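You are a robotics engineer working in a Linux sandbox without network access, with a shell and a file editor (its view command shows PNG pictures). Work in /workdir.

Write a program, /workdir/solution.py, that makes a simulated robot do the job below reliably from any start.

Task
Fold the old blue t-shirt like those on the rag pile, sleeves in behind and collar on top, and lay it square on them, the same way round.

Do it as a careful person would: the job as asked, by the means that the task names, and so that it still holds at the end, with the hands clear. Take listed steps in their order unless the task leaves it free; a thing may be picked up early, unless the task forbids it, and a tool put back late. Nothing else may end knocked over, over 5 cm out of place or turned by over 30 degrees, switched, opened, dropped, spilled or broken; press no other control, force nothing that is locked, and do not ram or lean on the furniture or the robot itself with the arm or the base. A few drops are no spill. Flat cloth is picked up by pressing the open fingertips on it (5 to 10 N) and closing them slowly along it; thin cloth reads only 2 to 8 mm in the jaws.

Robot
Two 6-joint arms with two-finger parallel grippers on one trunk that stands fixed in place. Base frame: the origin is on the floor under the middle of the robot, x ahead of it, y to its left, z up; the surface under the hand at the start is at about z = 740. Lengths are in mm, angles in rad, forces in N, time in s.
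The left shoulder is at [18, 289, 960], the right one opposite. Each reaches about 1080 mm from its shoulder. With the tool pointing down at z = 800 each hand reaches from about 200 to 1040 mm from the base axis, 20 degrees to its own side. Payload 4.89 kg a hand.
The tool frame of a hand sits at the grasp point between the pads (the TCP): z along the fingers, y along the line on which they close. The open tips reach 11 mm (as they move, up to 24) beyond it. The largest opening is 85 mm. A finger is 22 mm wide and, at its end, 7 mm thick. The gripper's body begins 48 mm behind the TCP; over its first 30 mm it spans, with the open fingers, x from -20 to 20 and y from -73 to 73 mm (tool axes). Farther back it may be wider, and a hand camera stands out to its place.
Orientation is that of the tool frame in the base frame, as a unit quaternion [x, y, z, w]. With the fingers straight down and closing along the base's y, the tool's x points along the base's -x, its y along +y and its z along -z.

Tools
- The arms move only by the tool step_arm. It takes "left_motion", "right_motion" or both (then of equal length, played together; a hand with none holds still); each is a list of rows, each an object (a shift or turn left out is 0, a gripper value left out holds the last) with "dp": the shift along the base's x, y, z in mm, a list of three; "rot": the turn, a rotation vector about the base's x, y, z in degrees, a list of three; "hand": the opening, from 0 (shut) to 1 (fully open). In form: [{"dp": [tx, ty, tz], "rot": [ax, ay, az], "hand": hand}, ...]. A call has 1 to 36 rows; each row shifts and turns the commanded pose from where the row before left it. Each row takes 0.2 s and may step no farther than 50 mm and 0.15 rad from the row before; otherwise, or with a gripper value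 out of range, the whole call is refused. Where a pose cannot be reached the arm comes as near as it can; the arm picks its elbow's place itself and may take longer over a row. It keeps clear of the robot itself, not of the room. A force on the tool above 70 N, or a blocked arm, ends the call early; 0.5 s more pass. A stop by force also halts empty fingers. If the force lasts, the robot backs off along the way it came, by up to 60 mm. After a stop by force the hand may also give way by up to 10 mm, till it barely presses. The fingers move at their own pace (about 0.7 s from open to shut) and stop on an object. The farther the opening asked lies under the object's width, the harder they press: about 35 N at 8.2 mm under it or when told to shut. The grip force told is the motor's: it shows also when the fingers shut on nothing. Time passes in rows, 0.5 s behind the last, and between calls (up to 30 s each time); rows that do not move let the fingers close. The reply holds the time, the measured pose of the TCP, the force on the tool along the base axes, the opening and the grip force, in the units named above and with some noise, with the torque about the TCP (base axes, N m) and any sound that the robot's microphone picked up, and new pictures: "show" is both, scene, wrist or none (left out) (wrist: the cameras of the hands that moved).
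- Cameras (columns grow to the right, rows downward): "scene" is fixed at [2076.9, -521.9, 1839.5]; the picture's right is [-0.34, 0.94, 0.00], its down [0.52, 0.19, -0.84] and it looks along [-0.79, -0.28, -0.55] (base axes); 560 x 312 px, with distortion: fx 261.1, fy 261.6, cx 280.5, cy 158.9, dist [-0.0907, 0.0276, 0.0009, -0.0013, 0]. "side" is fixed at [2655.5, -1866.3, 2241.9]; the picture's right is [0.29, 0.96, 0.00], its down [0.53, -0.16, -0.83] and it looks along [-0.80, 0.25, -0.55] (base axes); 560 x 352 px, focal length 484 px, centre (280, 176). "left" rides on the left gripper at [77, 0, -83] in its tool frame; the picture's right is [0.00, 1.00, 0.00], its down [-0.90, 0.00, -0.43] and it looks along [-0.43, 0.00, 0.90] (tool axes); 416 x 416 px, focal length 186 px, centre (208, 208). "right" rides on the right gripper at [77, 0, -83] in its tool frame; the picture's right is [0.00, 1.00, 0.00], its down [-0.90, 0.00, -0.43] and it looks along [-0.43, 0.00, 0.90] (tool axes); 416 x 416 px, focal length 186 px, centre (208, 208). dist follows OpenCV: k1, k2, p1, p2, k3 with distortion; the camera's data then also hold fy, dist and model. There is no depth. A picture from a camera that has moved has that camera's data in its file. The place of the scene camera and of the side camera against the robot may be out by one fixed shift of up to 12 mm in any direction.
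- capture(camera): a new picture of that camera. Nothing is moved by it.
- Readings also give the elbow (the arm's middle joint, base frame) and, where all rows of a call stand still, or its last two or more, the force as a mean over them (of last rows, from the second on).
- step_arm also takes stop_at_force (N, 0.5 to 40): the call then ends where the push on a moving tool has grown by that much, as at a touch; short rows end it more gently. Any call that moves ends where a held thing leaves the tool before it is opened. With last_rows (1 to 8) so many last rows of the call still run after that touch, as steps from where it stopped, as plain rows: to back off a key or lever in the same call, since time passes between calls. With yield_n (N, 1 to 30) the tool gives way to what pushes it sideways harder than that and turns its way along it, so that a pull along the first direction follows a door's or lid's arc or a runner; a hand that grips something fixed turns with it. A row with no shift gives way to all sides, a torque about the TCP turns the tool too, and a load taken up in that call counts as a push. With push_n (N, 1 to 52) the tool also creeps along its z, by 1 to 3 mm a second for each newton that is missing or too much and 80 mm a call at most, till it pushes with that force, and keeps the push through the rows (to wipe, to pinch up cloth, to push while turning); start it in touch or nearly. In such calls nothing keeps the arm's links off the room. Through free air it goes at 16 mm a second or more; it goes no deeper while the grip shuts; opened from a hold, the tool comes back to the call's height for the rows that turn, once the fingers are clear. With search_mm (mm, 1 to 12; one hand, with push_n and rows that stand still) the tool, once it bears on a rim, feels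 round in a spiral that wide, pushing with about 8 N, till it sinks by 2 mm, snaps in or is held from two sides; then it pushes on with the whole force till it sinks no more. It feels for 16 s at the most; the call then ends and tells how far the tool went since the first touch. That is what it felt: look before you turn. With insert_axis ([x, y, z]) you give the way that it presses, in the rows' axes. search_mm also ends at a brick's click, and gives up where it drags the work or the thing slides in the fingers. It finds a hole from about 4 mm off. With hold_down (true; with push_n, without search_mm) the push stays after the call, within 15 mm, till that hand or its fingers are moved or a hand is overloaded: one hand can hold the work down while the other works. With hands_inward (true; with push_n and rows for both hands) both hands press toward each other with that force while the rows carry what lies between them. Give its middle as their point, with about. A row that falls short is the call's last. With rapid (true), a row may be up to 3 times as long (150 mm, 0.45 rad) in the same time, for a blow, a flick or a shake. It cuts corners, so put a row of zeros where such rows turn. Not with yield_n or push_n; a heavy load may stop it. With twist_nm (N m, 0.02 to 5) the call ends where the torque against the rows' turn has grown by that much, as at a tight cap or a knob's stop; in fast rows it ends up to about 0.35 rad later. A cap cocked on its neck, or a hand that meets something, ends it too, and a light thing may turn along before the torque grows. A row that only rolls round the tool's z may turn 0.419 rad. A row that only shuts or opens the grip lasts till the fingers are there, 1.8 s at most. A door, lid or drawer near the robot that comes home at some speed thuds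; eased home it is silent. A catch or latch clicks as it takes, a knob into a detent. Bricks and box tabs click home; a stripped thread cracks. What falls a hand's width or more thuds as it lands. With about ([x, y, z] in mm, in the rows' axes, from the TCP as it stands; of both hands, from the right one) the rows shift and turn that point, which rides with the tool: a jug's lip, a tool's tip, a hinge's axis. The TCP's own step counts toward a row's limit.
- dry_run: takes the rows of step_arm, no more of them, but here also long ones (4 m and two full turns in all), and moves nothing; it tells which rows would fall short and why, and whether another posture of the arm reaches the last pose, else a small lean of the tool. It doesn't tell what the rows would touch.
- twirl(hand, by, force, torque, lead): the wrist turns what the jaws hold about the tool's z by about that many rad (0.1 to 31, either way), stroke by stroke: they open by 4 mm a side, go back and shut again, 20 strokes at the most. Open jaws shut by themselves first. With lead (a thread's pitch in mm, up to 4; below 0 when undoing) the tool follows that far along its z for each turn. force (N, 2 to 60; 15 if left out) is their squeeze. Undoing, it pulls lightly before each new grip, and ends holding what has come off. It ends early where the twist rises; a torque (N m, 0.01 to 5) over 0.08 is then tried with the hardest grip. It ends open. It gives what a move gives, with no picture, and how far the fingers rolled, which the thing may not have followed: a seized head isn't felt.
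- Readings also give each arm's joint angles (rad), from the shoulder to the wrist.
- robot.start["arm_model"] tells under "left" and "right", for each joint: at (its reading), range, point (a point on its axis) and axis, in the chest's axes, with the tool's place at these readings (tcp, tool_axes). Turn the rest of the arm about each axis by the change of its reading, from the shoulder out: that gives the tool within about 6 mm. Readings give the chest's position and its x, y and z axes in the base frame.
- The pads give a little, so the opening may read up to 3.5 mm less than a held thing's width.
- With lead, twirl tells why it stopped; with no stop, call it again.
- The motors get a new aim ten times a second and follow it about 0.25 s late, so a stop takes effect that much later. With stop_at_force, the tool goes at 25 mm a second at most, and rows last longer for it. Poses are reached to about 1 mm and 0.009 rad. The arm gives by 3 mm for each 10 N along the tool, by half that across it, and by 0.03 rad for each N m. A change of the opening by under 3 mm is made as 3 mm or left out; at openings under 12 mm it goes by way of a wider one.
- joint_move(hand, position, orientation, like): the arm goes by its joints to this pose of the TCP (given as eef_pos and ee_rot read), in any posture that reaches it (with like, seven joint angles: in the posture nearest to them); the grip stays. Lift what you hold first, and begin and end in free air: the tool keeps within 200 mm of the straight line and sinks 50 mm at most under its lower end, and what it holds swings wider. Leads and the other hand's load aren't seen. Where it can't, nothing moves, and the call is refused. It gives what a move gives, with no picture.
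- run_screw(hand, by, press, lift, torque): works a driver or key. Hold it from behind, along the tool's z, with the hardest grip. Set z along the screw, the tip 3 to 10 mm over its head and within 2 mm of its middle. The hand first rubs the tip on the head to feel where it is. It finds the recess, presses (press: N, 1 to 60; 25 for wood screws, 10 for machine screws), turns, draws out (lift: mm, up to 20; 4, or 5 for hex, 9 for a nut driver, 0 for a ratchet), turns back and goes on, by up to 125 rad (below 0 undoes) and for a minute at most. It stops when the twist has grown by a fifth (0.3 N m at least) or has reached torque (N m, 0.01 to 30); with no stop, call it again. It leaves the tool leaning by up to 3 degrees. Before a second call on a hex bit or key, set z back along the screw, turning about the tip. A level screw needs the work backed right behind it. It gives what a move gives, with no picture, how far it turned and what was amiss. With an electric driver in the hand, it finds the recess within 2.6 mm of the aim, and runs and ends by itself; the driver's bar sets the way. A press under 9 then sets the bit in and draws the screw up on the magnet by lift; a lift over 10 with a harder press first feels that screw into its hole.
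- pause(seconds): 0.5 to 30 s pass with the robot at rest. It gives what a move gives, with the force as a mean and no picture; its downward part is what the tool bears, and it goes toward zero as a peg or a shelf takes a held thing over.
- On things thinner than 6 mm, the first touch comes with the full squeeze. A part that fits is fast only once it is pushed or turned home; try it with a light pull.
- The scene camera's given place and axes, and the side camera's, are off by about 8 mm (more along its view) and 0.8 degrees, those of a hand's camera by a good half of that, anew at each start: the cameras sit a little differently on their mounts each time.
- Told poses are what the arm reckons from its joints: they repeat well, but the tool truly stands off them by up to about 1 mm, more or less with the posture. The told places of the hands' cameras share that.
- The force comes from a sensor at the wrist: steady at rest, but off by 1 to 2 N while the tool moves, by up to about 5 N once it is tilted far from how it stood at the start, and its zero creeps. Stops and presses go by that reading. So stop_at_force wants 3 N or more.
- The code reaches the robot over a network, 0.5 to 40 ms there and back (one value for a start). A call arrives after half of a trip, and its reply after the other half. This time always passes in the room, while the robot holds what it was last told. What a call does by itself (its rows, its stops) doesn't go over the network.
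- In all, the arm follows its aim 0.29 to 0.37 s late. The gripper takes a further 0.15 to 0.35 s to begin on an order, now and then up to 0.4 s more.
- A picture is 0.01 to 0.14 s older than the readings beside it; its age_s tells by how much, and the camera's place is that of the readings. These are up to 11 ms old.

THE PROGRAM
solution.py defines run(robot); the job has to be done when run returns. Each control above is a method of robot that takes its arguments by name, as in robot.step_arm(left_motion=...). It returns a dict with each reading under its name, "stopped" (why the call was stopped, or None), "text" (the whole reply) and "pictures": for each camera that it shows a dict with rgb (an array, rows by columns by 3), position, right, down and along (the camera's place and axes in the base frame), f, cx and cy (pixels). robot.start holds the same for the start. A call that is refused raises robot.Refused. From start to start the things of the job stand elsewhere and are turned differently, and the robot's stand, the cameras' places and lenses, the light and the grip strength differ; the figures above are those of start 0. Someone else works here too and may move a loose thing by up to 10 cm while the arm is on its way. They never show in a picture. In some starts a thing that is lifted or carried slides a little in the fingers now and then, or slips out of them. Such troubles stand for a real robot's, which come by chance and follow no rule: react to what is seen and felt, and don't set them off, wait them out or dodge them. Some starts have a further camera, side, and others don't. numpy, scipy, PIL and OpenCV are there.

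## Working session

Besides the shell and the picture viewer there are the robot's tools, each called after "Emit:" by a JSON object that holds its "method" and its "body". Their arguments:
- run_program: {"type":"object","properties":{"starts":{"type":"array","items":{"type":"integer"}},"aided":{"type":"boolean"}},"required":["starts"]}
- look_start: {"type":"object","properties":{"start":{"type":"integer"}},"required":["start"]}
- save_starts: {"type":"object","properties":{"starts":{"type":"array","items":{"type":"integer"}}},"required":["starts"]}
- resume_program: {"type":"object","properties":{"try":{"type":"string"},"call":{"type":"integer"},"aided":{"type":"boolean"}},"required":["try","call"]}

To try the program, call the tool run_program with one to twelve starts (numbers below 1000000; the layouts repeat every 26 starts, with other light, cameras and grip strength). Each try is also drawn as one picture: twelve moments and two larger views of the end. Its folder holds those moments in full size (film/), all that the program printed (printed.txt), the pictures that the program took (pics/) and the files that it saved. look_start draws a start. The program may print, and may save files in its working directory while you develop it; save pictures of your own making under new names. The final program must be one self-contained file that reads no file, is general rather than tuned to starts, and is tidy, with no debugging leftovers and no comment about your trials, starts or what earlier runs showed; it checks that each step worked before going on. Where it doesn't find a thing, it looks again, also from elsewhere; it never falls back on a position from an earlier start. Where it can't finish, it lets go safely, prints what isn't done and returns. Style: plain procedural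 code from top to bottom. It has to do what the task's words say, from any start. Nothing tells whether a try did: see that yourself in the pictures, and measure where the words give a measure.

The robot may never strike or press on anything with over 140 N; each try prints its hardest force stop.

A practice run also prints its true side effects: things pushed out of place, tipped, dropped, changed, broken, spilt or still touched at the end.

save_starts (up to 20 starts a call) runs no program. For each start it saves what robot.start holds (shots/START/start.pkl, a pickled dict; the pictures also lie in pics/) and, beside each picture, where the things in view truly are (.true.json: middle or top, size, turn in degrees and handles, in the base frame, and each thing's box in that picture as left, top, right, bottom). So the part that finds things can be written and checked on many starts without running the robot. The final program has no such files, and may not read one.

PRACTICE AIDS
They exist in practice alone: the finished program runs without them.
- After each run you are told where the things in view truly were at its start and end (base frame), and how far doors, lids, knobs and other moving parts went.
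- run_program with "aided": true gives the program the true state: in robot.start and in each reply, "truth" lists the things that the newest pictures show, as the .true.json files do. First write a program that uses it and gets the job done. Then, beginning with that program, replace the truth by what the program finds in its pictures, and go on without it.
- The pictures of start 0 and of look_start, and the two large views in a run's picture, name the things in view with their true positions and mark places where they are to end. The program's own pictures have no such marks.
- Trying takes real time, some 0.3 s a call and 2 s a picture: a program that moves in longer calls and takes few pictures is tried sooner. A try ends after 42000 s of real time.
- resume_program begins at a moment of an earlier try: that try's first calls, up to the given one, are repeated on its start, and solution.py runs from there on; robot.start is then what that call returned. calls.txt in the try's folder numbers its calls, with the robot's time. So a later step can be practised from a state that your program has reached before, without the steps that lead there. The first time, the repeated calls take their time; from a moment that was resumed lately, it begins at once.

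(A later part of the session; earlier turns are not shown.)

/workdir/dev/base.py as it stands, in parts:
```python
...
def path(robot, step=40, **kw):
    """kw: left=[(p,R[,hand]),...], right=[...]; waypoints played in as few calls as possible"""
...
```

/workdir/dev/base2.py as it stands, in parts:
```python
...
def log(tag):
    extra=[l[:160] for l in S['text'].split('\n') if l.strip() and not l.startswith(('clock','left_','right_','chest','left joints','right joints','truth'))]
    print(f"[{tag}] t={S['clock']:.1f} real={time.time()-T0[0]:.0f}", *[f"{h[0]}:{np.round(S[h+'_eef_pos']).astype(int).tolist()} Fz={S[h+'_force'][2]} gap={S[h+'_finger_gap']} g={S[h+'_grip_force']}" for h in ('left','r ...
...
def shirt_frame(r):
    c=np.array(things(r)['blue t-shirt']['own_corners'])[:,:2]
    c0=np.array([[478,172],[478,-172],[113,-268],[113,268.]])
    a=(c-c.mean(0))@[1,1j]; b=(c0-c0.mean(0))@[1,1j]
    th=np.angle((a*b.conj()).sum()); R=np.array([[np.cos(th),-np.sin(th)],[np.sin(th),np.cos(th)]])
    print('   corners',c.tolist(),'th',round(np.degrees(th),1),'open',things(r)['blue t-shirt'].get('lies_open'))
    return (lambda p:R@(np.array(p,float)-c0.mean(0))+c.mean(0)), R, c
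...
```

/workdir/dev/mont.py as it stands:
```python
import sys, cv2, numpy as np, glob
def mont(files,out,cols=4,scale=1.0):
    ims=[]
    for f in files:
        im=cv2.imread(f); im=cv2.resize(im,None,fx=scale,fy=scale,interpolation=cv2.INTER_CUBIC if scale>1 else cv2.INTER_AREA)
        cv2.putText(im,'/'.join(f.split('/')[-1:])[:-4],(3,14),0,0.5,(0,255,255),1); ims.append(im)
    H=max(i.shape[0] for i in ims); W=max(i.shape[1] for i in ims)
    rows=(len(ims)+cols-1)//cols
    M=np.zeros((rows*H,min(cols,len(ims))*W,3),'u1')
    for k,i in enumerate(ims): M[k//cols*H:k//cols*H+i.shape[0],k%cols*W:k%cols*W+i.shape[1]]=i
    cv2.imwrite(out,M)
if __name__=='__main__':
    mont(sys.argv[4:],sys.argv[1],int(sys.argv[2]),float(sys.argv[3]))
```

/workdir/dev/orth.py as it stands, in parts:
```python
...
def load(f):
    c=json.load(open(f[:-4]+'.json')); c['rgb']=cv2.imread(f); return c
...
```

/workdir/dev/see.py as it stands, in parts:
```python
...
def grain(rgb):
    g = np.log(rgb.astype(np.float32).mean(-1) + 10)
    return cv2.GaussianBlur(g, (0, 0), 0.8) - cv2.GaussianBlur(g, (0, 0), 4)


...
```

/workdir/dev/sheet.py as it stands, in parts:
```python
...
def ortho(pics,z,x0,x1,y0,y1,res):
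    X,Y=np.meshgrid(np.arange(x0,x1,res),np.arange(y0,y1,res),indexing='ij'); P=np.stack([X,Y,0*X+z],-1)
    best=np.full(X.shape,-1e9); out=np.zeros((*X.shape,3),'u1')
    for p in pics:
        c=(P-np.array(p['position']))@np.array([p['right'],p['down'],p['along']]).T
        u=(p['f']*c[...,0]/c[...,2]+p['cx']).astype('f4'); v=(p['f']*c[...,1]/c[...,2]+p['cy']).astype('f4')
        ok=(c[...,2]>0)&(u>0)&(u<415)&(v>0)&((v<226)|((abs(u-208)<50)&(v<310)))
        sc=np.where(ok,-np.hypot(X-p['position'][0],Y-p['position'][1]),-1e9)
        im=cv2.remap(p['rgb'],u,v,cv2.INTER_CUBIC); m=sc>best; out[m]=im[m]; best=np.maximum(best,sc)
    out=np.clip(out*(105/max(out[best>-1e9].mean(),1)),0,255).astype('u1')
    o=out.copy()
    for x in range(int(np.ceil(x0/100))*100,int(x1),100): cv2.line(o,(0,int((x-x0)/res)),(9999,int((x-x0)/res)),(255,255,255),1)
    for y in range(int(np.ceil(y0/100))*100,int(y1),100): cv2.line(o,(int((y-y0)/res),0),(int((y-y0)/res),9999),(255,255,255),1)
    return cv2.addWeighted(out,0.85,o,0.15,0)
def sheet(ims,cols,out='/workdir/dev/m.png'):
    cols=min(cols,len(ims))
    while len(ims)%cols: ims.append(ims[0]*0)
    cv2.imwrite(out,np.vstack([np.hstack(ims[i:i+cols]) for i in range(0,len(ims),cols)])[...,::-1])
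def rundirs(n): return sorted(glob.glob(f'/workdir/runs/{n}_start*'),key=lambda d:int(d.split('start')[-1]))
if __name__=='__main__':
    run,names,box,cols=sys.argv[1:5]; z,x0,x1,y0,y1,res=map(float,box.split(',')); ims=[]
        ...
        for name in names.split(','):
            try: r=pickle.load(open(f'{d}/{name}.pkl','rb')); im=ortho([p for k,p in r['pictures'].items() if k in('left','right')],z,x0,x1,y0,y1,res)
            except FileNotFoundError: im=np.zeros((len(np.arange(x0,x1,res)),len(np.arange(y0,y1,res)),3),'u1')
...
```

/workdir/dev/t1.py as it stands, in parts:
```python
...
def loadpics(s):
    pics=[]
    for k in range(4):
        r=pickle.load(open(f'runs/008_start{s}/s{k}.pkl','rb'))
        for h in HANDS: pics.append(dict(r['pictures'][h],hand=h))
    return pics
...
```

View /workdir/dev/m2.png

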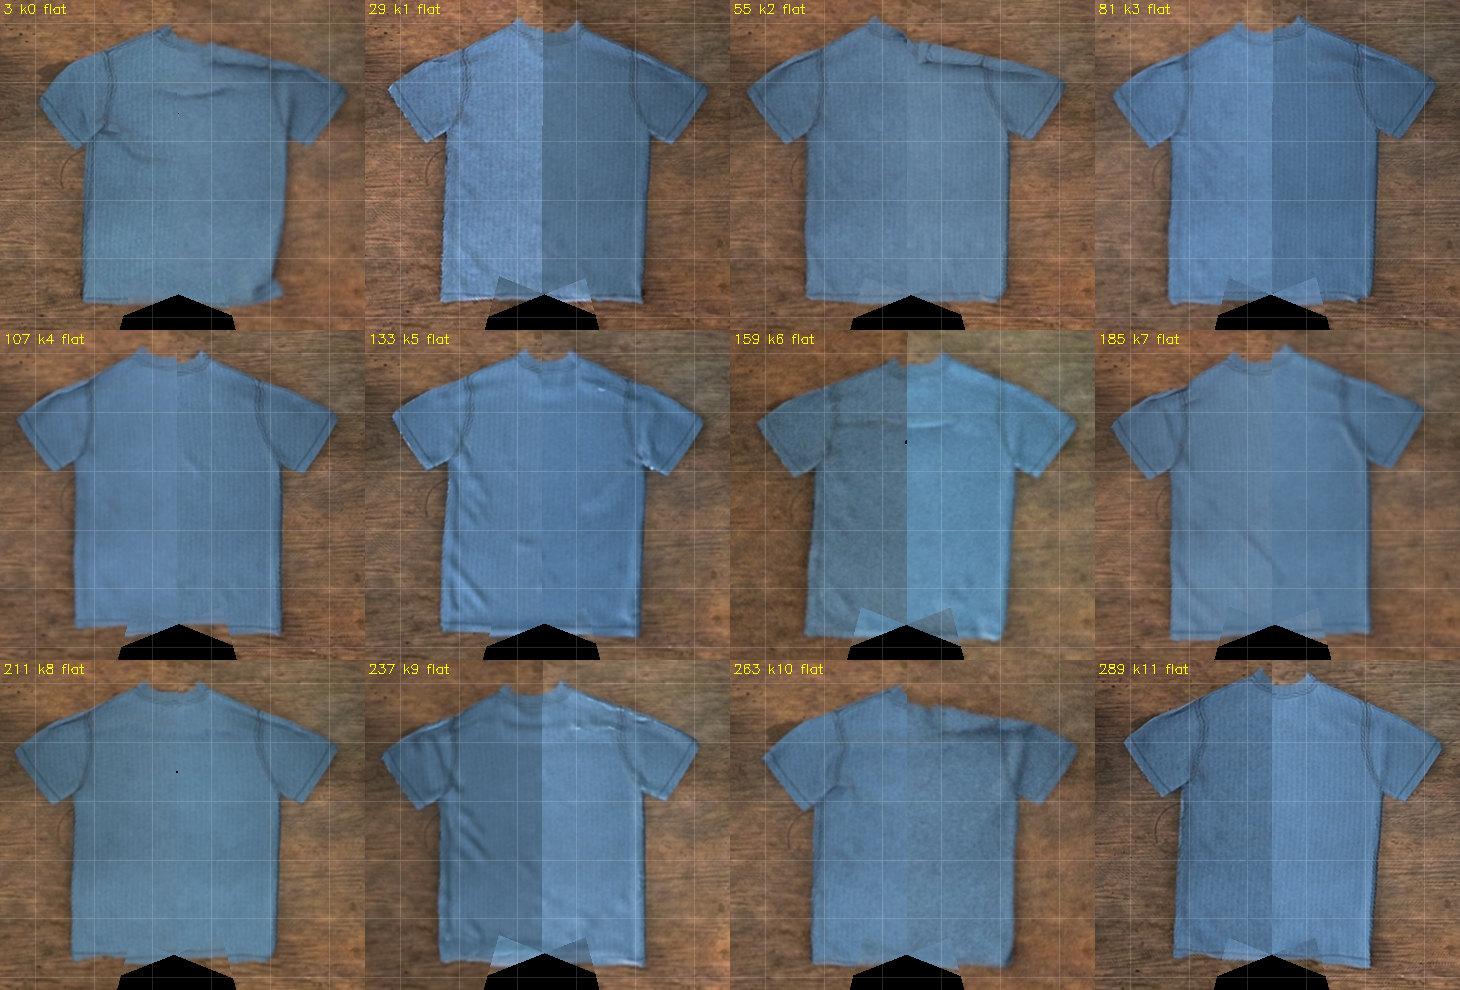

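View /workdir/dev/m.png

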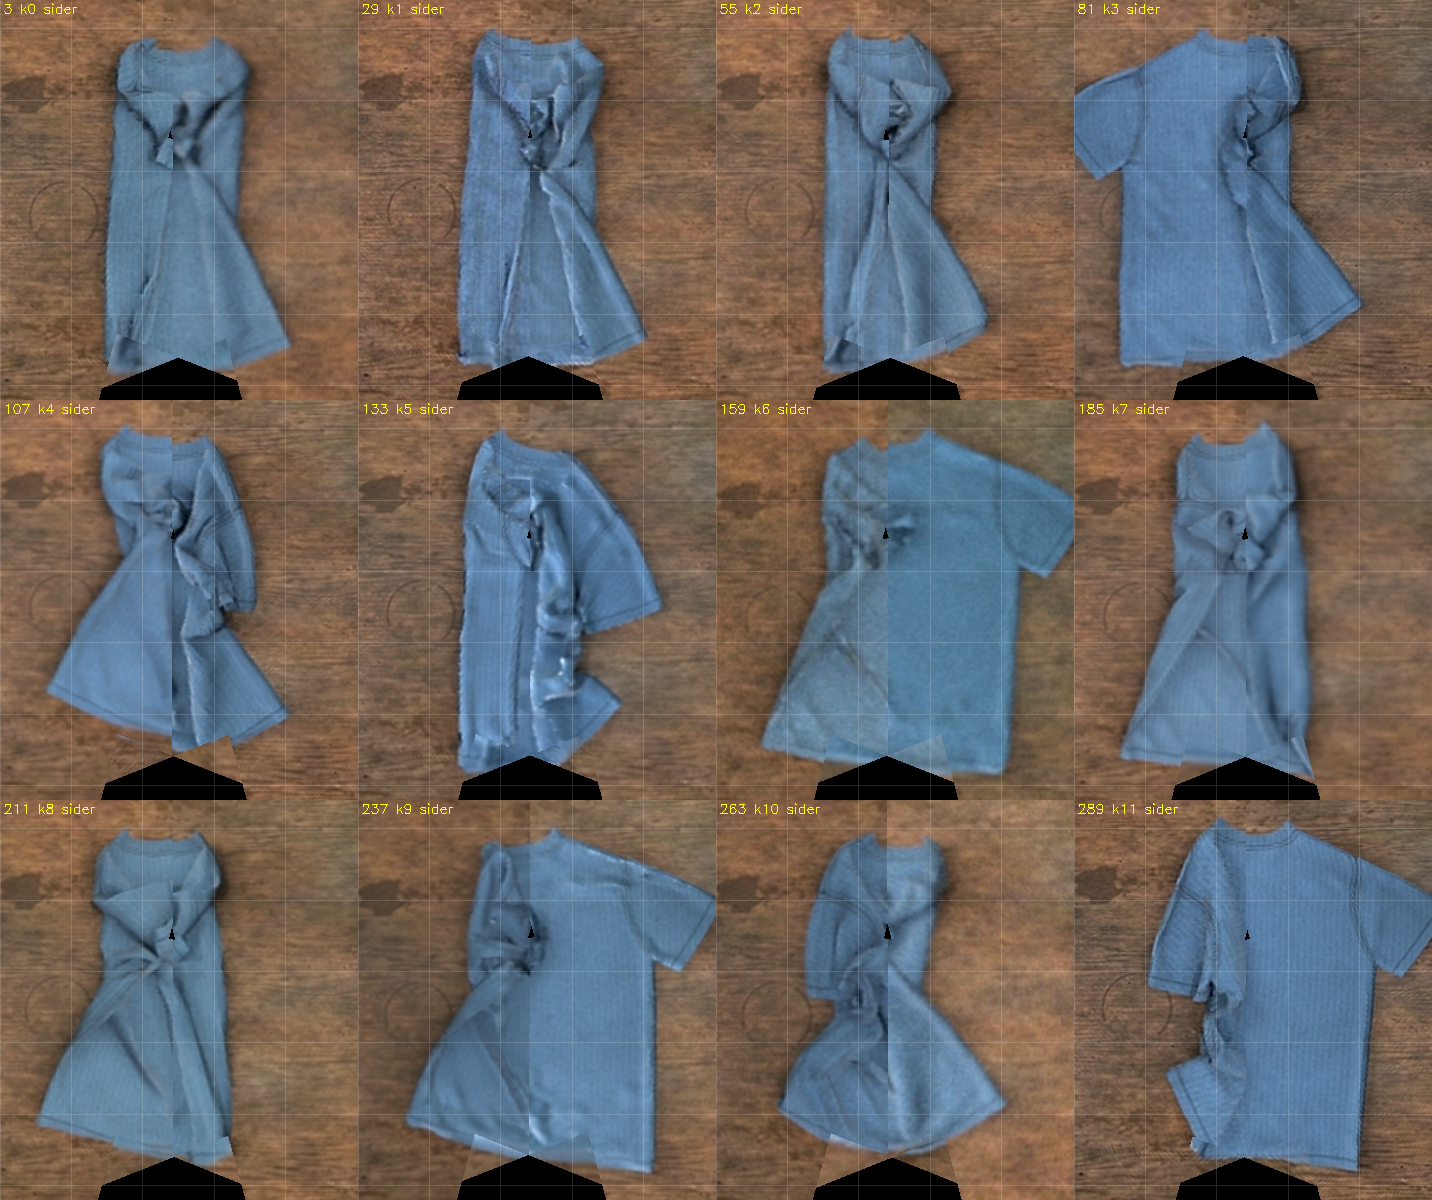

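```bash
cd /workdir; ls runs/009_start185/pics | grep png | tr '\n' ' '; cat runs/009_start185/calls.txt | tr '\n' ';'; python3 dev/mont.py dev/m.png 4 0.9 $(for s in 185 211; do ls runs/009_start$s/pics/00[23]_{left,right}.png; done) $(for s in 29 133; do ls runs/009_start$s/pics/00[45]_{left,right}.png; done)
```

```text
000_left.png 000_right.png 000_scene.png 000_side.png 010_left.png 010_right.png 016_left.png 016_right.png 020_left.png 020_right.png 026_right.png 030_left.png 030_right.png 1 3.0 s step_arm;2 4.1 s step_arm;3 6.9 s step_arm;4 11.1 s step_arm;5 15.8 s step_arm;6 17.3 s step_arm;7 19.1 s step_arm;8 21.3 s step_arm;9 25.4 s step_arm;10 26.6 s step_arm;11 28.7 s step_arm;12 32.4 s step_arm;13 33.9 s step_arm;14 36.2 s step_arm;15 39.0 s step_arm;16 41.7 s step_arm;17 42.9 s step_arm;18 44.4 s step_arm;19 47.9 s step_arm;20 49.2 s step_arm;21 51.6 s step_arm;22 54.5 s step_arm;ls: cannot access 'runs/009_start185/pics/00[23]_left.png': No such file or directory
ls: cannot access 'runs/009_start185/pics/00[23]_right.png': No such file or directory
ls: cannot access 'runs/009_start211/pics/00[23]_left.png': No such file or directory
ls: cannot access 'runs/009_start211/pics/00[23]_right.png': No such file or directory
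ls: cannot access 'runs/009_start29/pics/00[45]_left.png': No such file or directory
ls: cannot access 'runs/009_start29/pics/00[45]_right.png': No such file or directory
ls: cannot access 'runs/009_start133/pics/00[45]_left.png': No such file or directory
ls: cannot access 'runs/009_start133/pics/00[45]_right.png': No such file or directory
Traceback (most recent call last):
  File "/workdir/dev/mont.py", line 13, in <module>
    mont(sys.argv[4:],sys.argv[1],int(sys.argv[2]),float(sys.argv[3]))
    ~~~~^^^^^^^^^^^^^^^^^^^^^^^^^^^^^^^^^^^^^^^^^^^^^^^^^^^^^^^^^^^^^^
  File "/workdir/dev/mont.py", line 7, in mont
    H=max(i.shape[0] for i in ims); W=max(i.shape[1] for i in ims)
ValueError: max() iterable argument is empty
```

View /workdir/dev/m.png

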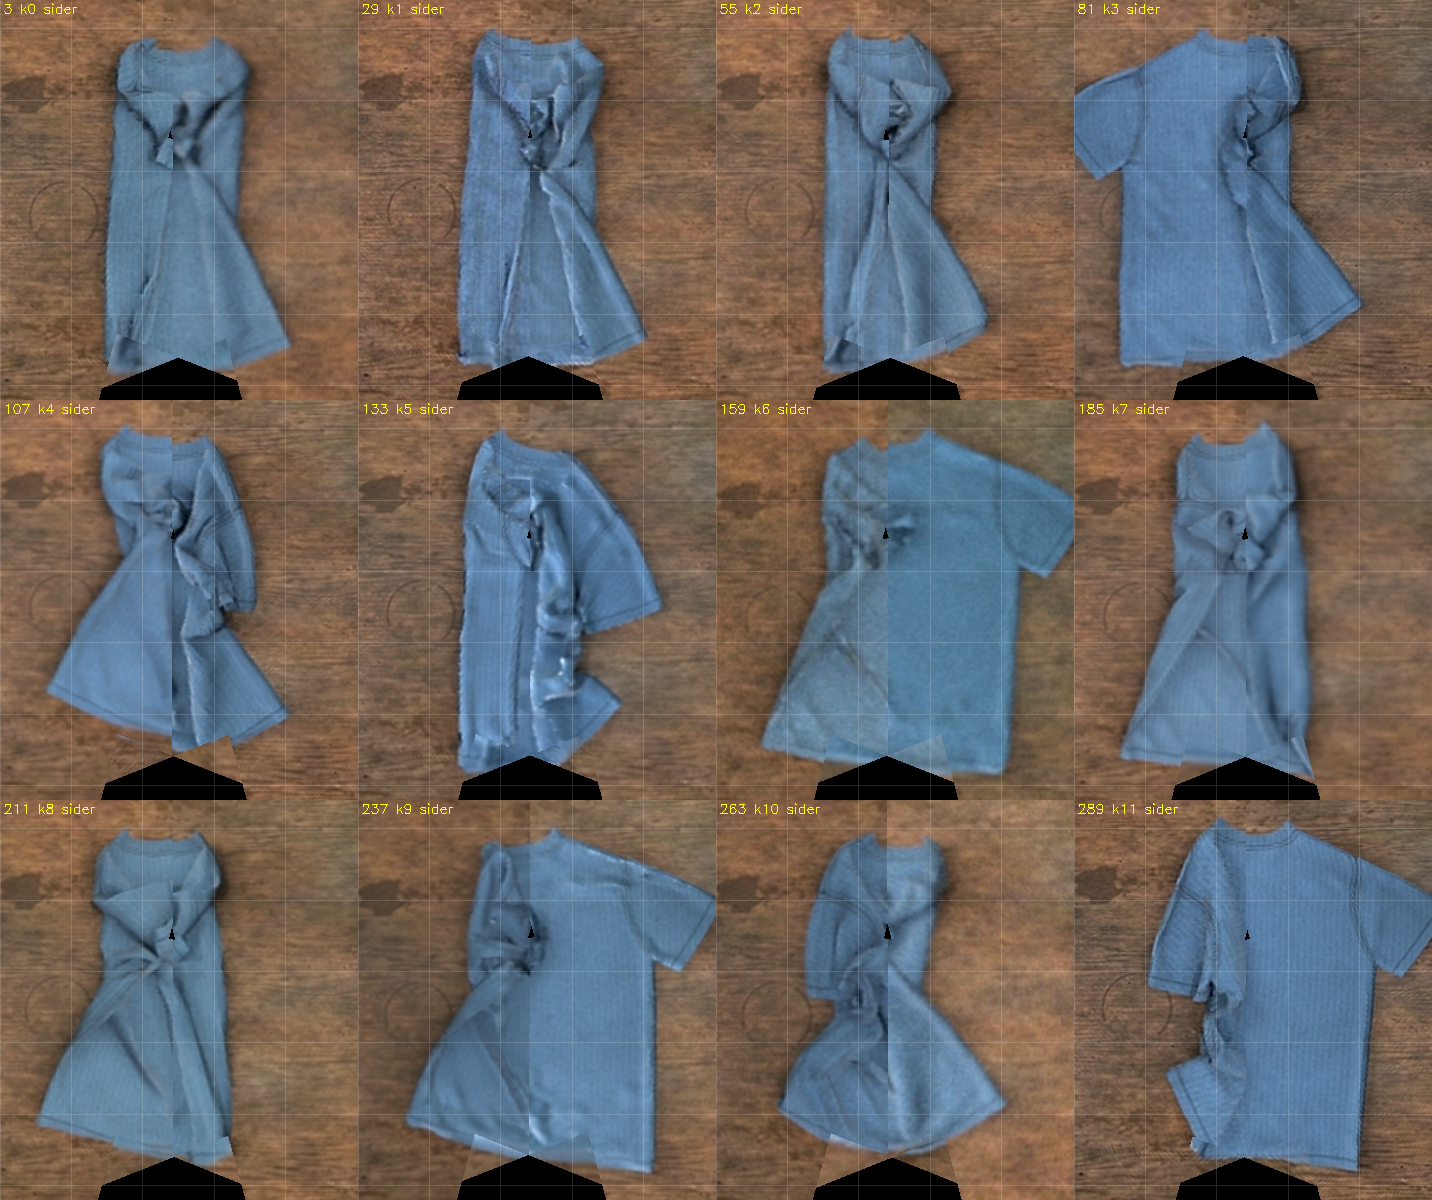

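```bash
cd /workdir; cat > dev/crop.py <<'E'
import sys,cv2,numpy as np
# crop.py cols scale r0,r1,c0,c1 files...
cols=int(sys.argv[1]); sc=float(sys.argv[2]); r0,r1,c0,c1=map(int,sys.argv[3].split(',')); ims=[]
for f in sys.argv[4:]:
    im=cv2.imread(f)[r0:r1,c0:c1]; im=np.clip(im*(100/im.mean()),0,255).astype('u1'); im=cv2.resize(im,None,fx=sc,fy=sc,interpolation=cv2.INTER_CUBIC)
    cv2.putText(im,f.split('/')[1].split('start')[-1]+' '+f.split('/')[-1][:-4],(3,13),0,0.45,(0,255,255),1); ims.append(im)
cols=min(cols,len(ims))
while len(ims)%cols: ims.append(ims[0]*0)
cv2.imwrite('/workdir/dev/m.png',np.vstack([np.hstack(ims[i:i+cols]) for i in range(0,len(ims),cols)]))
E
python3 dev/crop.py 4 0.9 0,330,0,416 $(for s in 185 211; do ls runs/009_start$s/pics/{016,020}_{left,right}.png; done); cp dev/m.png dev/m2.png
python3 dev/crop.py 3 2.0 0,250,90,330 runs/009_start{185,211,3}/pics/020_left.png runs/009_start{185,211,3}/pics/020_right.png 2>&1 | tail -1; ls runs/009_start3/pics | grep png | tr '\n' ' '
```

```text
000_left.png 000_right.png 000_scene.png 000_side.png 010_left.png 010_right.png 016_left.png 020_left.png 020_right.png 025_left.png 025_right.png 029_left.png 029_right.png 
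```

View /workdir/dev/m2.png

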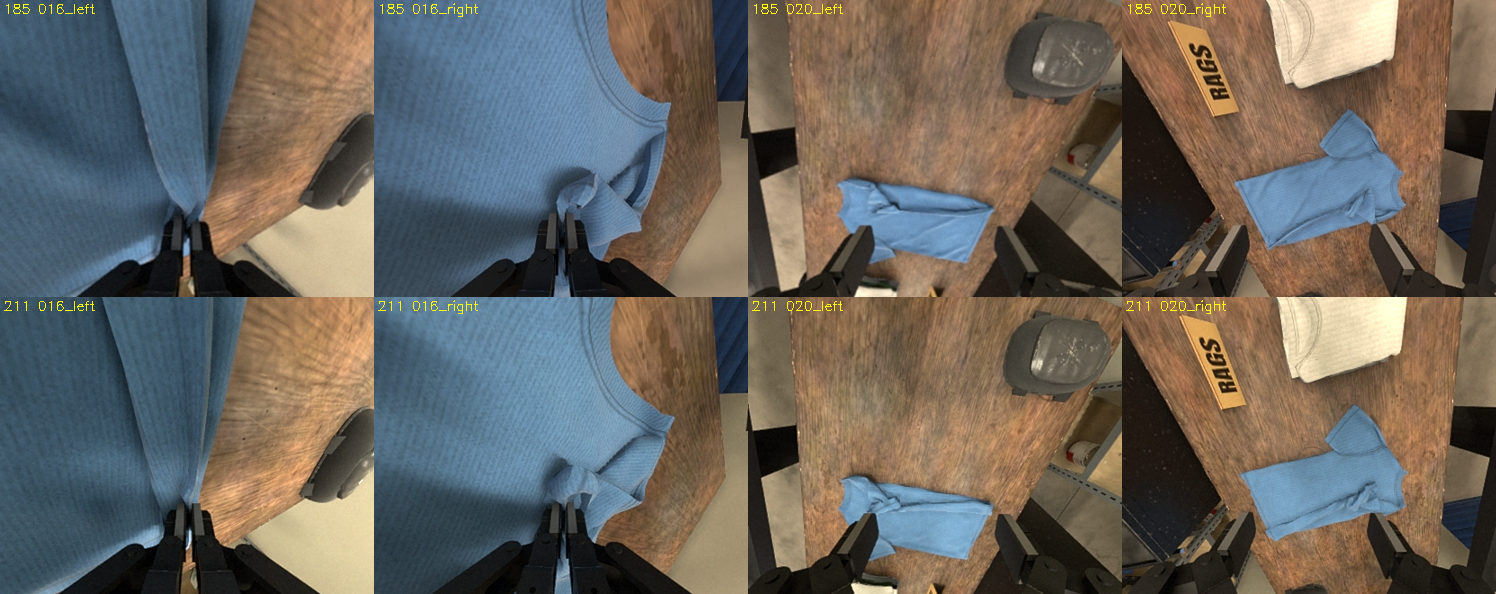

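```bash
cd /workdir; cat > dev/z.py <<'E'
import sys; sys.path.insert(0,'/workdir/dev')
from sheet import *
# z.py box cols run:start:name:cam ...
z,x0,x1,y0,y1,res=map(float,sys.argv[1].split(',')); ims=[]
for a in sys.argv[3:]:
    run,s,name,cam=a.split(':'); r=pickle.load(open(f'/workdir/runs/{run}_start{s}/{name}.pkl','rb'))
    im=ortho([p for k,p in r['pictures'].items() if k[0] in cam and k in('left','right')],z,x0,x1,y0,y1,res); cv2.putText(im,a,(3,13),0,0.45,(255,255,0),1); ims.append(im)
sheet(ims,int(sys.argv[2]))
E
python3 dev/z.py 750,380,900,-120,230,1.0 4 009:185:sidel:l 009:185:sidel:r 009:211:sidel:l 009:211:sidel:r 009:3:sidel:l 009:29:sidel:l 009:29:sider:l 009:133:sider:l
```

```text
(no output)
```

View /workdir/dev/m.png

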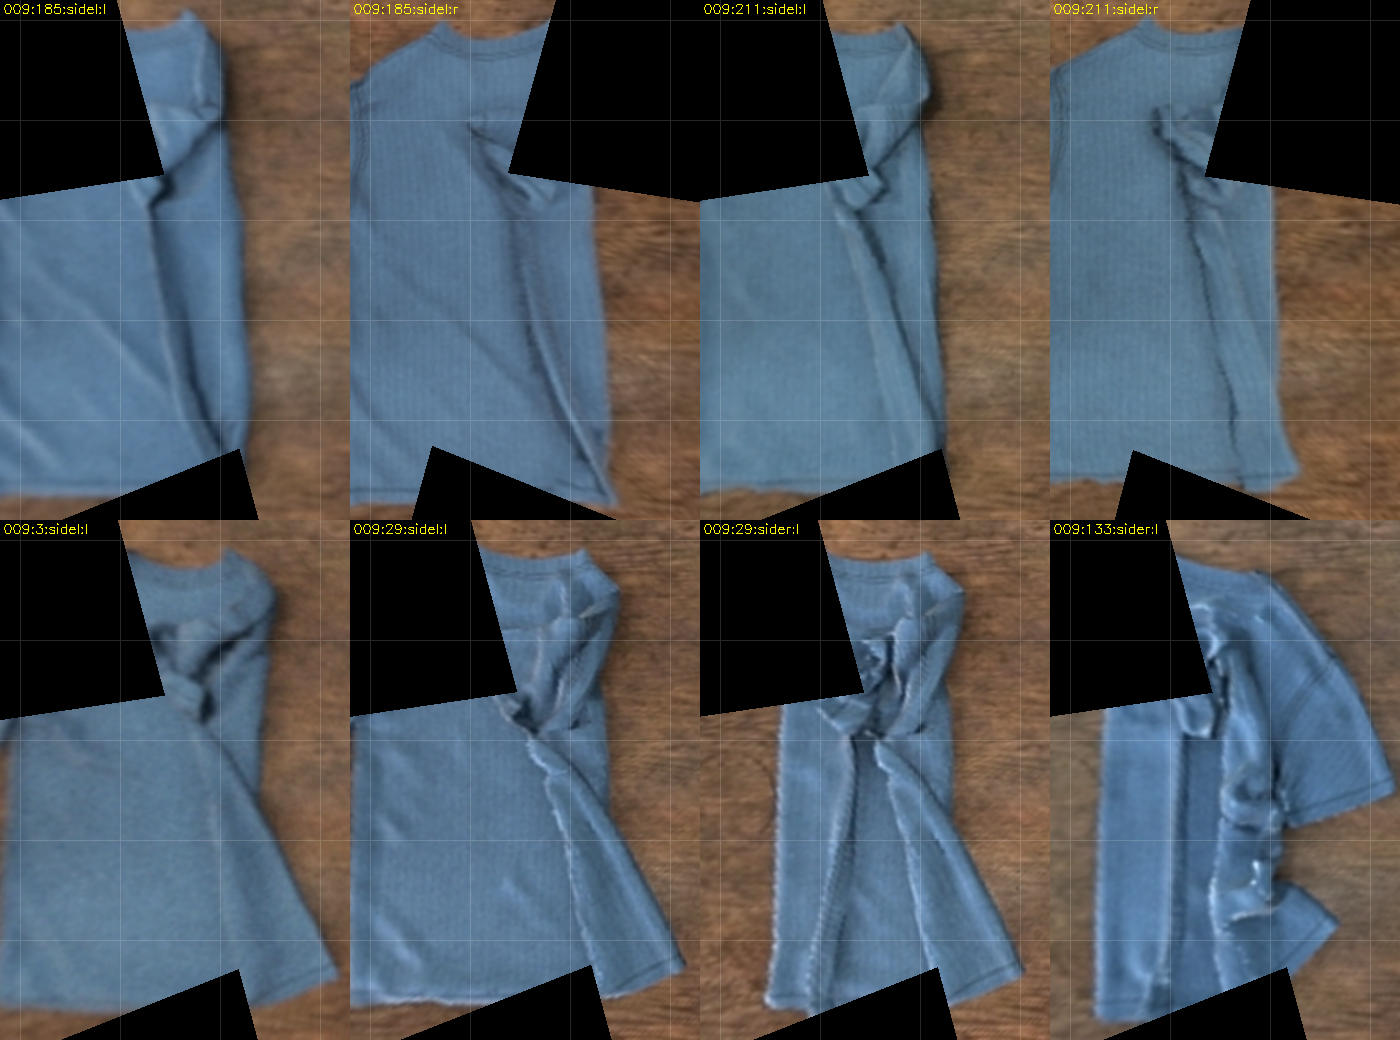

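```bash
cd /workdir; python3 -c "
import pickle,numpy as np
r=pickle.load(open('shots/3/start.pkl','rb'))
import pprint
for h in ('left','right'):
    m=r['arm_model'][h]
    print(h, r[h+'_joint angles'], r[h+'_eef_pos'])
    pprint.pprint(m,width=200,compact=True)
"; grep -h "" runs/009_start237/printed.txt | head -0; python3 - <<'E'
import pickle
for n in ('flat','sidel'):
    r=pickle.load(open(f'/workdir/runs/009_start185/{n}.pkl','rb')); print(r['left_joint angles'],r['right_joint angles'])
E
```

```text
left [0.033, 0.267, 0.0, 1.593, 1.861, 1.571, 0.033] [643.0, 266.7, 1015.7]
{'at': [0.03316, 0.26669, 0.0, 1.59418, 1.86104, 1.5708, 0.03316],
 'axis': [[0.0, 0.0, -1.0], [0.0331, 0.9995, 0.0], [0.0, 0.0, 0.0], [0.0331, 0.9995, 0.0], [-0.0331, -0.9995, 0.0], [0.9995, -0.0331, 0.0001], [-0.0001, -0.0001, 1.0]],
 'point': [[60.0, 420.0, 0.0], [55.4, 282.1, 0.0], [55.4, 282.1, 0.0], [171.7, 409.3, 410.0], [547.1, 396.8, 297.8], [542.9, 269.9, 297.8], [642.9, 266.6, 197.8]],
 'range': [[-2.96706, 2.96706], [-1.65806, 1.95477], [0.0, 0.0], [0.03491, 2.86234], [-1.15192, 4.76475], [-2.96706, 2.96706], [-3.05433, 3.05433]],
 'slides': [False, False, False, False, False, False, False],
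 'tcp': [642.9, 266.6, 55.8],
 'tool_axes': [[-1.0, 0.0, -0.0001], [0.0, 1.0, 0.0001], [0.0001, 0.0001, -1.0]]}
right [0.133, -0.026, 0.0, 1.754, 1.726, 1.571, 0.133] [513.6, -224.3, 1081.6]
{'at': [0.13282, -0.02688, 0.0, 1.75423, 1.72683, 1.57062, 0.13282],
 'axis': [[0.0, 0.0, 1.0], [-0.1324, 0.9912, 0.0], [0.0, 0.0, 0.0], [-0.1324, 0.9912, 0.0], [0.1324, -0.9912, 0.0], [-0.9912, -0.1324, 0.0005], [-0.0005, 0.0001, -1.0]],
 'point': [[60.0, -420.0, 0.0], [41.7, -283.2, 0.0], [41.7, -283.2, 0.0], [47.7, -414.6, 424.8], [431.5, -363.3, 363.7], [414.7, -237.4, 363.7], [513.8, -224.2, 263.7]],
 'range': [[-2.96706, 2.96706], [-1.65806, 1.95477], [0.0, 0.0], [0.03491, 2.86234], [-1.15192, 4.76475], [-2.96706, 2.96706], [-3.05433, 3.05433]],
 'slides': [False, False, False, False, False, False, False],
 'tcp': [513.7, -224.2, 121.7],
 'tool_axes': [[-1.0, 0.0, 0.0005], [0.0, 1.0, 0.0001], [-0.0005, 0.0001, -1.0]]}
[0.028, 0.218, 0.0, 1.389, 1.607, 1.574, -1.281] [0.159, 0.283, 0.0, 1.304, 1.583, 1.566, -1.152]
[0.026, 0.218, 0.0, 1.386, 1.602, 1.569, -1.279] [0.161, 0.283, 0.0, 1.302, 1.58, 1.569, -1.143]
```

```bash
cd /workdir; cat > dev/p1.py <<'E'
"""Fold the blue t-shirt like those on the rag pile and lay it square on them.

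The shirt is taken by its sleeves and spread face down, collar toward the robot. Its sides are folded over its back
and its hem onto its collar. Then it is taken by that open end and turned over onto the pile.

A pose is [x, y, z of the fingertips, yaw, lean to x, lean to y], in mm and degrees; at yaw 0 the jaws close along y.
"""
import cv2
import numpy as np
from scipy import ndimage
from scipy.optimize import least_squares
from scipy.spatial import cKDTree
from scipy.spatial.transform import Rotation as Rot

SIDE = {"left": 1, "right": -1}
DOWN = Rot.from_quat([0, 1, 0, 0])
BENCH = 740.0
TIP = 24.0                                   # from the TCP to the shut fingertips
FINGER_ROW = 224                             # below this row a hand's own fingers are in its picture
MAP_AT, CELL, MAP_SIZE = np.array([150.0, -850.0]), 2.0, (550, 850)

# One half of a flat t-shirt as (along, across) from the middle of its neck line.
NECK, SHOULDER, SLEEVE_TIP, CUFF_END, ARMPIT, HEM = np.array(
    [[0, 55], [48, 147], [113, 273], [205, 212], [185, 174], [478, 172]], float)

state = {}


# ---------------------------------------------------------------- plane geometry

def unit(v):
    return np.asarray(v, float) / np.linalg.norm(v)


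def across(v):
    return np.array([-v[1], v[0]])


def heading(degrees):
    return np.array([np.cos(np.radians(degrees)), np.sin(np.radians(degrees))])


def bearing(v):
    return np.degrees(np.arctan2(v[1], v[0]))


def to_base(frame, pts):
    """A frame is (origin, unit vector of its first axis)."""
    return frame[0] + np.asarray(pts, float) @ np.array([frame[1], across(frame[1])])


def to_frame(frame, pts):
    return (np.asarray(pts, float) - frame[0]) @ np.array([frame[1], across(frame[1])]).T


def ring(corners, spacing=1.0):
    """Evenly spaced points round a polygon."""
    p = np.vstack([corners, corners[:1]])
    s = np.r_[0, np.cumsum(np.linalg.norm(np.diff(p, axis=0), axis=1))]
    t = np.arange(0, s[-1], spacing)
    return np.c_[np.interp(t, s, p[:, 0]), np.interp(t, s, p[:, 1])]


def shirt_shape():
    half = np.array([[18, 20], NECK, SHOULDER, SLEEVE_TIP, CUFF_END, ARMPIT, HEM])
    return np.vstack([half, half[::-1] * [1, -1]])


# ---------------------------------------------------------------- pictures

def camera(pic, mount=None):
    """The camera's place and axes, corrected by how it sits on its mount."""
    m = state["mount"][pic["hand"]] if mount is None else mount
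    axes = np.array([pic["right"], pic["down"], pic["along"]], float).T
    return np.array(pic["position"], float) + axes @ m[:3], axes @ Rot.from_rotvec(m[3:] / 400).as_matrix()


def to_pixel(pic, xy, z):
    place, axes = camera(pic)
    c = (xy - place[:2]) @ axes[:2] + (z - place[2]) * axes[2]
    return pic["f"] * c[..., :2] / np.maximum(c[..., 2:], 1e-3) + [pic["cx"], pic["cy"]]


def to_level(pic, pixels, z, mount=None):
    place, axes = camera(pic, mount)
    ray = np.c_[(pixels - [pic["cx"], pic["cy"]]) / pic["f"], np.ones(len(pixels))] @ axes.T
    return place[:2] + ray[:, :2] * (z - place[2]) / ray[:, 2:]


def map_xy():
    return MAP_AT + CELL * np.moveaxis(np.indices(MAP_SIZE), 0, -1)


def top_view(pic, z):
    """The picture laid onto the map at the level z, and which cells of the map it shows."""
    u, v = np.moveaxis(to_pixel(pic, map_xy(), z).clip(-9, 9999).astype(np.float32), -1, 0)
    seen = (u > 1) & (u < pic["rgb"].shape[1] - 2) & (v > 1) & (v < FINGER_ROW)
    return cv2.remap(pic["rgb"], u, v, cv2.INTER_LINEAR), seen


def tones(rgb):
    """Warmth (red over blue) and lightness, as logarithms."""
    c = np.log(cv2.GaussianBlur(rgb.astype(np.float32), (0, 0), 0.7) + 6)
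    return np.array([c[..., 0] - c[..., 2], c.mean(-1)])


def learn_wood(pics):
    """The bench's tones in each camera: the middle of the warmer half of what it sees."""
    for hand in SIDE:
        warm, light = np.hstack([tones(p["rgb"][:FINGER_ROW]).reshape(2, -1) for p in pics if p["hand"] == hand])
        wood = warm > np.percentile(warm, 45)
        state["wood"][hand] = np.array([np.median(warm[wood]), np.median(light[wood])], np.float32)


def bench_map(pics, z):
    """Warmth and lightness against the wood; each spot is taken from the camera most nearly above it."""
    both, nearest = np.zeros((2, *MAP_SIZE), np.float32), np.full(MAP_SIZE, np.inf)
    for pic in pics:
        rgb, seen = top_view(pic, z)
        away = np.linalg.norm(map_xy() - pic["position"][:2], axis=-1)
        better = seen & (away < nearest)
        both[:, better] = (tones(rgb) - state["wood"][pic["hand"]][:, None, None])[:, better]
        nearest[better] = away[better]
    return both[0], both[1], np.isfinite(nearest)


def largest(mask):
    labels, n = ndimage.label(ndimage.binary_opening(mask, iterations=2))
    return ndimage.binary_fill_holes(labels == 1 + np.bincount(labels.ravel())[1:].argmax()) if n else labels > 0


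def outline(mask):
    """The mask's border in the base frame, anticlockwise from above, one point a millimetre."""
    fine = cv2.resize(cv2.GaussianBlur(mask.astype(np.float32), (0, 0), 0.8), None, fx=4, fy=4) > 0.5
    border = max(cv2.findContours(fine.astype(np.uint8), cv2.RETR_EXTERNAL, cv2.CHAIN_APPROX_NONE)[0], key=len)
    p = MAP_AT + CELL * (ndimage.gaussian_filter1d(border[:, 0, ::-1].astype(float), 3, axis=0, mode="wrap") - 1.5) / 4
    return ring(p if cv2.contourArea(p.astype(np.float32), True) > 0 else p[::-1])


def blue_mask(pics, z):
    warm, light, seen = bench_map(pics, z)
    on_bench = map_xy()[..., 0] > state["near"] - 30
    return largest(ndimage.binary_closing((warm < -0.6) & (light > -0.9) & seen & on_bench, iterations=2)), seen


def matches(a, b):
    """Pixels of two pictures that show the same spots of the bench's grain."""
    half, reach = 16, 13
    free = ndimage.minimum_filter(a["seen"] & a["wood"], 2 * half + 3, mode="constant")
    cells = np.argwhere((free & ndimage.minimum_filter(b["seen"], 2 * (half + reach) + 3, mode="constant"))[::14, ::14]) * 14
    found = []
    for r, c in cells[:: 1 + len(cells) // 90]:
        s = cv2.matchTemplate(b["grain"][r - half - reach:r + half + reach + 1, c - half - reach:c + half + reach + 1],
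                              a["grain"][r - half:r + half + 1, c - half:c + half + 1], cv2.TM_CCOEFF_NORMED)
        i, j = np.unravel_index(s.argmax(), s.shape)
        if s[i, j] > 0.55 and 0 < i < 2 * reach and 0 < j < 2 * reach:
            di, dj = [0.5 * (lo - hi) / (lo - 2 * top + hi - 1e-9) for lo, top, hi in (s[i - 1:i + 2, j], s[i, j - 1:j + 2])]
            found.append([[r, c], [r + i + di - reach, c + j + dj - reach]])
    xy = MAP_AT + CELL * np.reshape(found, (-1, 2, 2))
    return to_pixel(a, xy[:, 0], BENCH), to_pixel(b, xy[:, 1], BENCH)


def calibrate(pics):
    """Find how the hand cameras sit on their mounts, so that all pictures agree about the bench's grain."""
    for pic in pics:
        rgb, pic["seen"] = top_view(pic, BENCH)
        warm, light = tones(rgb)
        pic["grain"] = light - cv2.GaussianBlur(light, (0, 0), 4)
        pic["wood"] = cv2.blur(warm, (5, 5)) > state["wood"][pic["hand"]][0] - 0.2
    pairs = [(a, b, matches(a, b)) for i, a in enumerate(pics) for b in pics[:i]]

    def misfit(values):
        m = dict(zip(SIDE, values.reshape(2, 6)))
        return np.concatenate([(to_level(a, pa, BENCH, m[a["hand"]]) - to_level(b, pb, BENCH, m[b["hand"]])).ravel()
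                               for a, b, (pa, pb) in pairs] + [values / 4])

    state["mount"] = dict(zip(SIDE, least_squares(misfit, np.zeros(12), loss="soft_l1").x.reshape(2, 6)))


def near_edge(pics):
    """The x of the bench's near edge: the line across the map along which the tones change most."""
    change, count = np.zeros(MAP_SIZE[0]), np.zeros(MAP_SIZE[0])
    for pic in pics:
        rgb, seen = top_view(pic, BENCH)
        warm, light = ndimage.gaussian_filter(tones(rgb), (0, 1.5, 3), order=(0, 1, 0))
        usable = ndimage.minimum_filter(seen, 13, mode="constant") & (np.abs(map_xy()[..., 1]) < 480)
        change += (np.minimum(np.hypot(2 * warm, light), 0.06) * usable).sum(1)
        count += usable.sum(1)
    return MAP_AT[0] + CELL * (change / (count + 100))[:MAP_SIZE[0] * 2 // 5].argmax()


def straight_run(line, i, way):
    """How far the outline runs straight from its point i."""
    for n in range(30, 300, 4):
        pts = line[(i + way * np.arange(6, n)) % len(line)]
        if np.abs((pts - pts[0]) @ across(unit(pts[-1] - pts[0]))).max() > 6:
            break
    return n
E
cat > dev/t5.py <<'E'
import sys,pickle,json,glob,time
exec(open('/workdir/dev/p1.py').read())
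sys.path.insert(0,'/workdir/dev')
from sheet import sheet
np.set_printoptions(precision=1,suppress=True,linewidth=200)
def reset(): state.update(mount={h:np.zeros(6) for h in SIDE},wood={},near=0)
def loadpics(s): return [dict(pickle.load(open(f'runs/008_start{s}/s{k}.pkl','rb'))['pictures'][h],hand=h) for k in range(4) for h in SIDE]
def truth(s): return {t['name']:t for f in glob.glob(f'shots/{s%26}/pics/*.true.json') for t in json.load(open(f))['things']}
ST=[1,2,5,6,7,8,9,11,15,18,20,24]
def draw(pics,z,box=(250,900,-600,400),sc=1):
    acc=np.zeros((*MAP_SIZE,3),'u1'); near=np.full(MAP_SIZE,np.inf)
    for p in pics:
        rgb,seen=top_view(p,z); a=np.linalg.norm(map_xy()-p['position'][:2],axis=-1); b=seen&(a<near); acc[b]=rgb[b]; near[b]=a[b]
    return acc
def dot(im,p,c,r=1):
    q=(np.array(p)-MAP_AT)/CELL; cv2.circle(im,(int(round(q[1])),int(round(q[0]))),r,c,-1 if r<3 else 1)
def cut(im,x0,x1,y0,y1): return im[int((x0-150)/2):int((x1-150)/2),int((y0+850)/2):int((y1+850)/2)]
if __name__=='__main__':
  ims=[];L={}
  for s in ST:
    reset(); pics=loadpics(s); T=truth(s); t=time.time()
    learn_wood(pics[2:]); calibrate(pics); state['near']=near_edge(pics)
    m,seen=blue_mask(pics[4:8],743); line=outline(m); L[s]=line
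    back, ahead = np.roll(line, 50, 0) - line, np.roll(line, -50, 0) - line
    angle = np.degrees(np.arctan2(ahead[:, 0] * back[:, 1] - ahead[:, 1] * back[:, 0], (ahead * back).sum(1))) % 360
    corners = np.flatnonzero((angle == ndimage.minimum_filter1d(angle, 61, mode="wrap")) & (angle < 125))
    oc=np.array(T['blue t-shirt']['own_corners'])[:,:2]
    iL,iR=[corners[np.linalg.norm(line[corners]-oc[k],axis=1).argmin()] for k in(3,2)]
    print(s,np.round(list(state['wood'].values()),2).ravel().tolist()[::2].__repr__()[:0],'near',state['near'],round(time.time()-t,1),line[iL]-oc[3],line[iR]-oc[2],(iL-iR)%len(line),len(line),[(('L' if i==iL else 'R' if i==iR else ''),int(angle[i]),straight_run(line,i,-1),straight_run(line,i,1)) for i in corners])
    im=draw(pics[4:8],743)
    for q in line[::6]: dot(im,q,(255,0,0))
    for i in corners: dot(im,line[i],(0,255,0),5)
    c=np.array(T['blue t-shirt']['centre']); ims.append(cv2.resize(cut(im,c[0]//2*2-220,c[0]//2*2+220,c[1]//2*2-250,c[1]//2*2+290),None,fx=1.3,fy=1.3))
  sheet(ims,4); pickle.dump(L,open('dev/lines.pkl','wb'))
E
python3 dev/t5.py
```

```text
1  near 380.0 2.8 [-10.  -1.] [-13.3  87.5] 351 1400 [('', 106, 54, 146), ('', 121, 54, 70), ('', 72, 74, 126), ('R', 96, 122, 74), ('', 113, 70, 174), ('L', 97, 174, 122)]
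2  near 232.0 2.4 [-6.3 -1.2] [-3.3 -8.4] 445 1132 [('', 116, 46, 142), ('', 122, 110, 70), ('R', 100, 138, 146), ('', 111, 50, 174), ('L', 99, 178, 126)]
5  near 280.0 2.5 [-9.7  1.4] [-6.3 -8.5] 867 1565 [('', 117, 82, 58), ('R', 99, 138, 78), ('', 97, 74, 118), ('', 57, 86, 30), ('', 94, 50, 178), ('L', 97, 170, 126), ('', 110, 62, 158)]
6  near 330.0 2.4 [-8.4  0.5] [-4.9 -6.5] 731 1436 [('', 115, 162, 54), ('R', 95, 134, 102), ('', 105, 102, 162), ('', 58, 198, 162), ('L', 98, 174, 126), ('', 106, 62, 158)]
7  near 428.0 2.5 [-8.3  2.6] [-5.3 -4.6] 837 1539 [('', 117, 158, 54), ('R', 97, 138, 74), ('', 94, 70, 194), ('', 65, 274, 182), ('L', 98, 174, 122), ('', 99, 62, 154)]
8  near 330.0 2.5 [-9.   5.3] [106.2 143.7] 258 1103 [('', 120, 146, 94), ('R', 106, 62, 186), ('L', 97, 170, 122), ('', 102, 62, 142)]
9  near 378.0 2.6 [-10.    1.4] [-6.  -9.4] 708 1416 [('', 115, 98, 58), ('R', 97, 138, 142), ('', 97, 142, 158), ('', 68, 182, 182), ('L', 98, 182, 126), ('', 108, 62, 158)]
11  near 382.0 2.6 [-131.9 -163.8] [-7.6 -4.7] 410 881 [('', 117, 146, 54), ('R', 100, 134, 142), ('', 100, 138, 242), ('L', 115, 90, 38), ('', 105, 66, 154)]
15  near 330.0 2.6 [-10.6   3. ] [-7.  -7.3] 665 1360 [('', 115, 162, 62), ('R', 96, 138, 122), ('', 86, 122, 102), ('', 79, 170, 154), ('L', 96, 174, 122), ('', 117, 58, 154)]
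18  near 430.0 2.6 [-9.1 -3.1] [-4.5 15.2] 424 1264 [('', 104, 66, 50), ('', 75, 58, 30), ('', 109, 42, 42), ('', 84, 34, 134), ('R', 95, 138, 134), ('', 107, 66, 194), ('L', 98, 178, 122)]
20  near 430.0 2.5 [ -86.6 -186. ] [-6.  -7.6] 639 1112 [('', 123, 150, 74), ('R', 98, 134, 102), ('', 100, 102, 146), ('', 60, 154, 58), ('', 110, 42, 38), ('', 95, 42, 46), ('', 113, 30, 86), ('L', 86, 86, 42), ('', 102, 66, 150)]
24  near 282.0 2.6 [-7.4  2.5] [-8.5 -4.5] 686 1391 [('', 111, 166, 54), ('R', 98, 134, 146), ('', 56, 50, 130), ('', 75, 150, 146), ('L', 100, 146, 122), ('', 116, 58, 154)]
```

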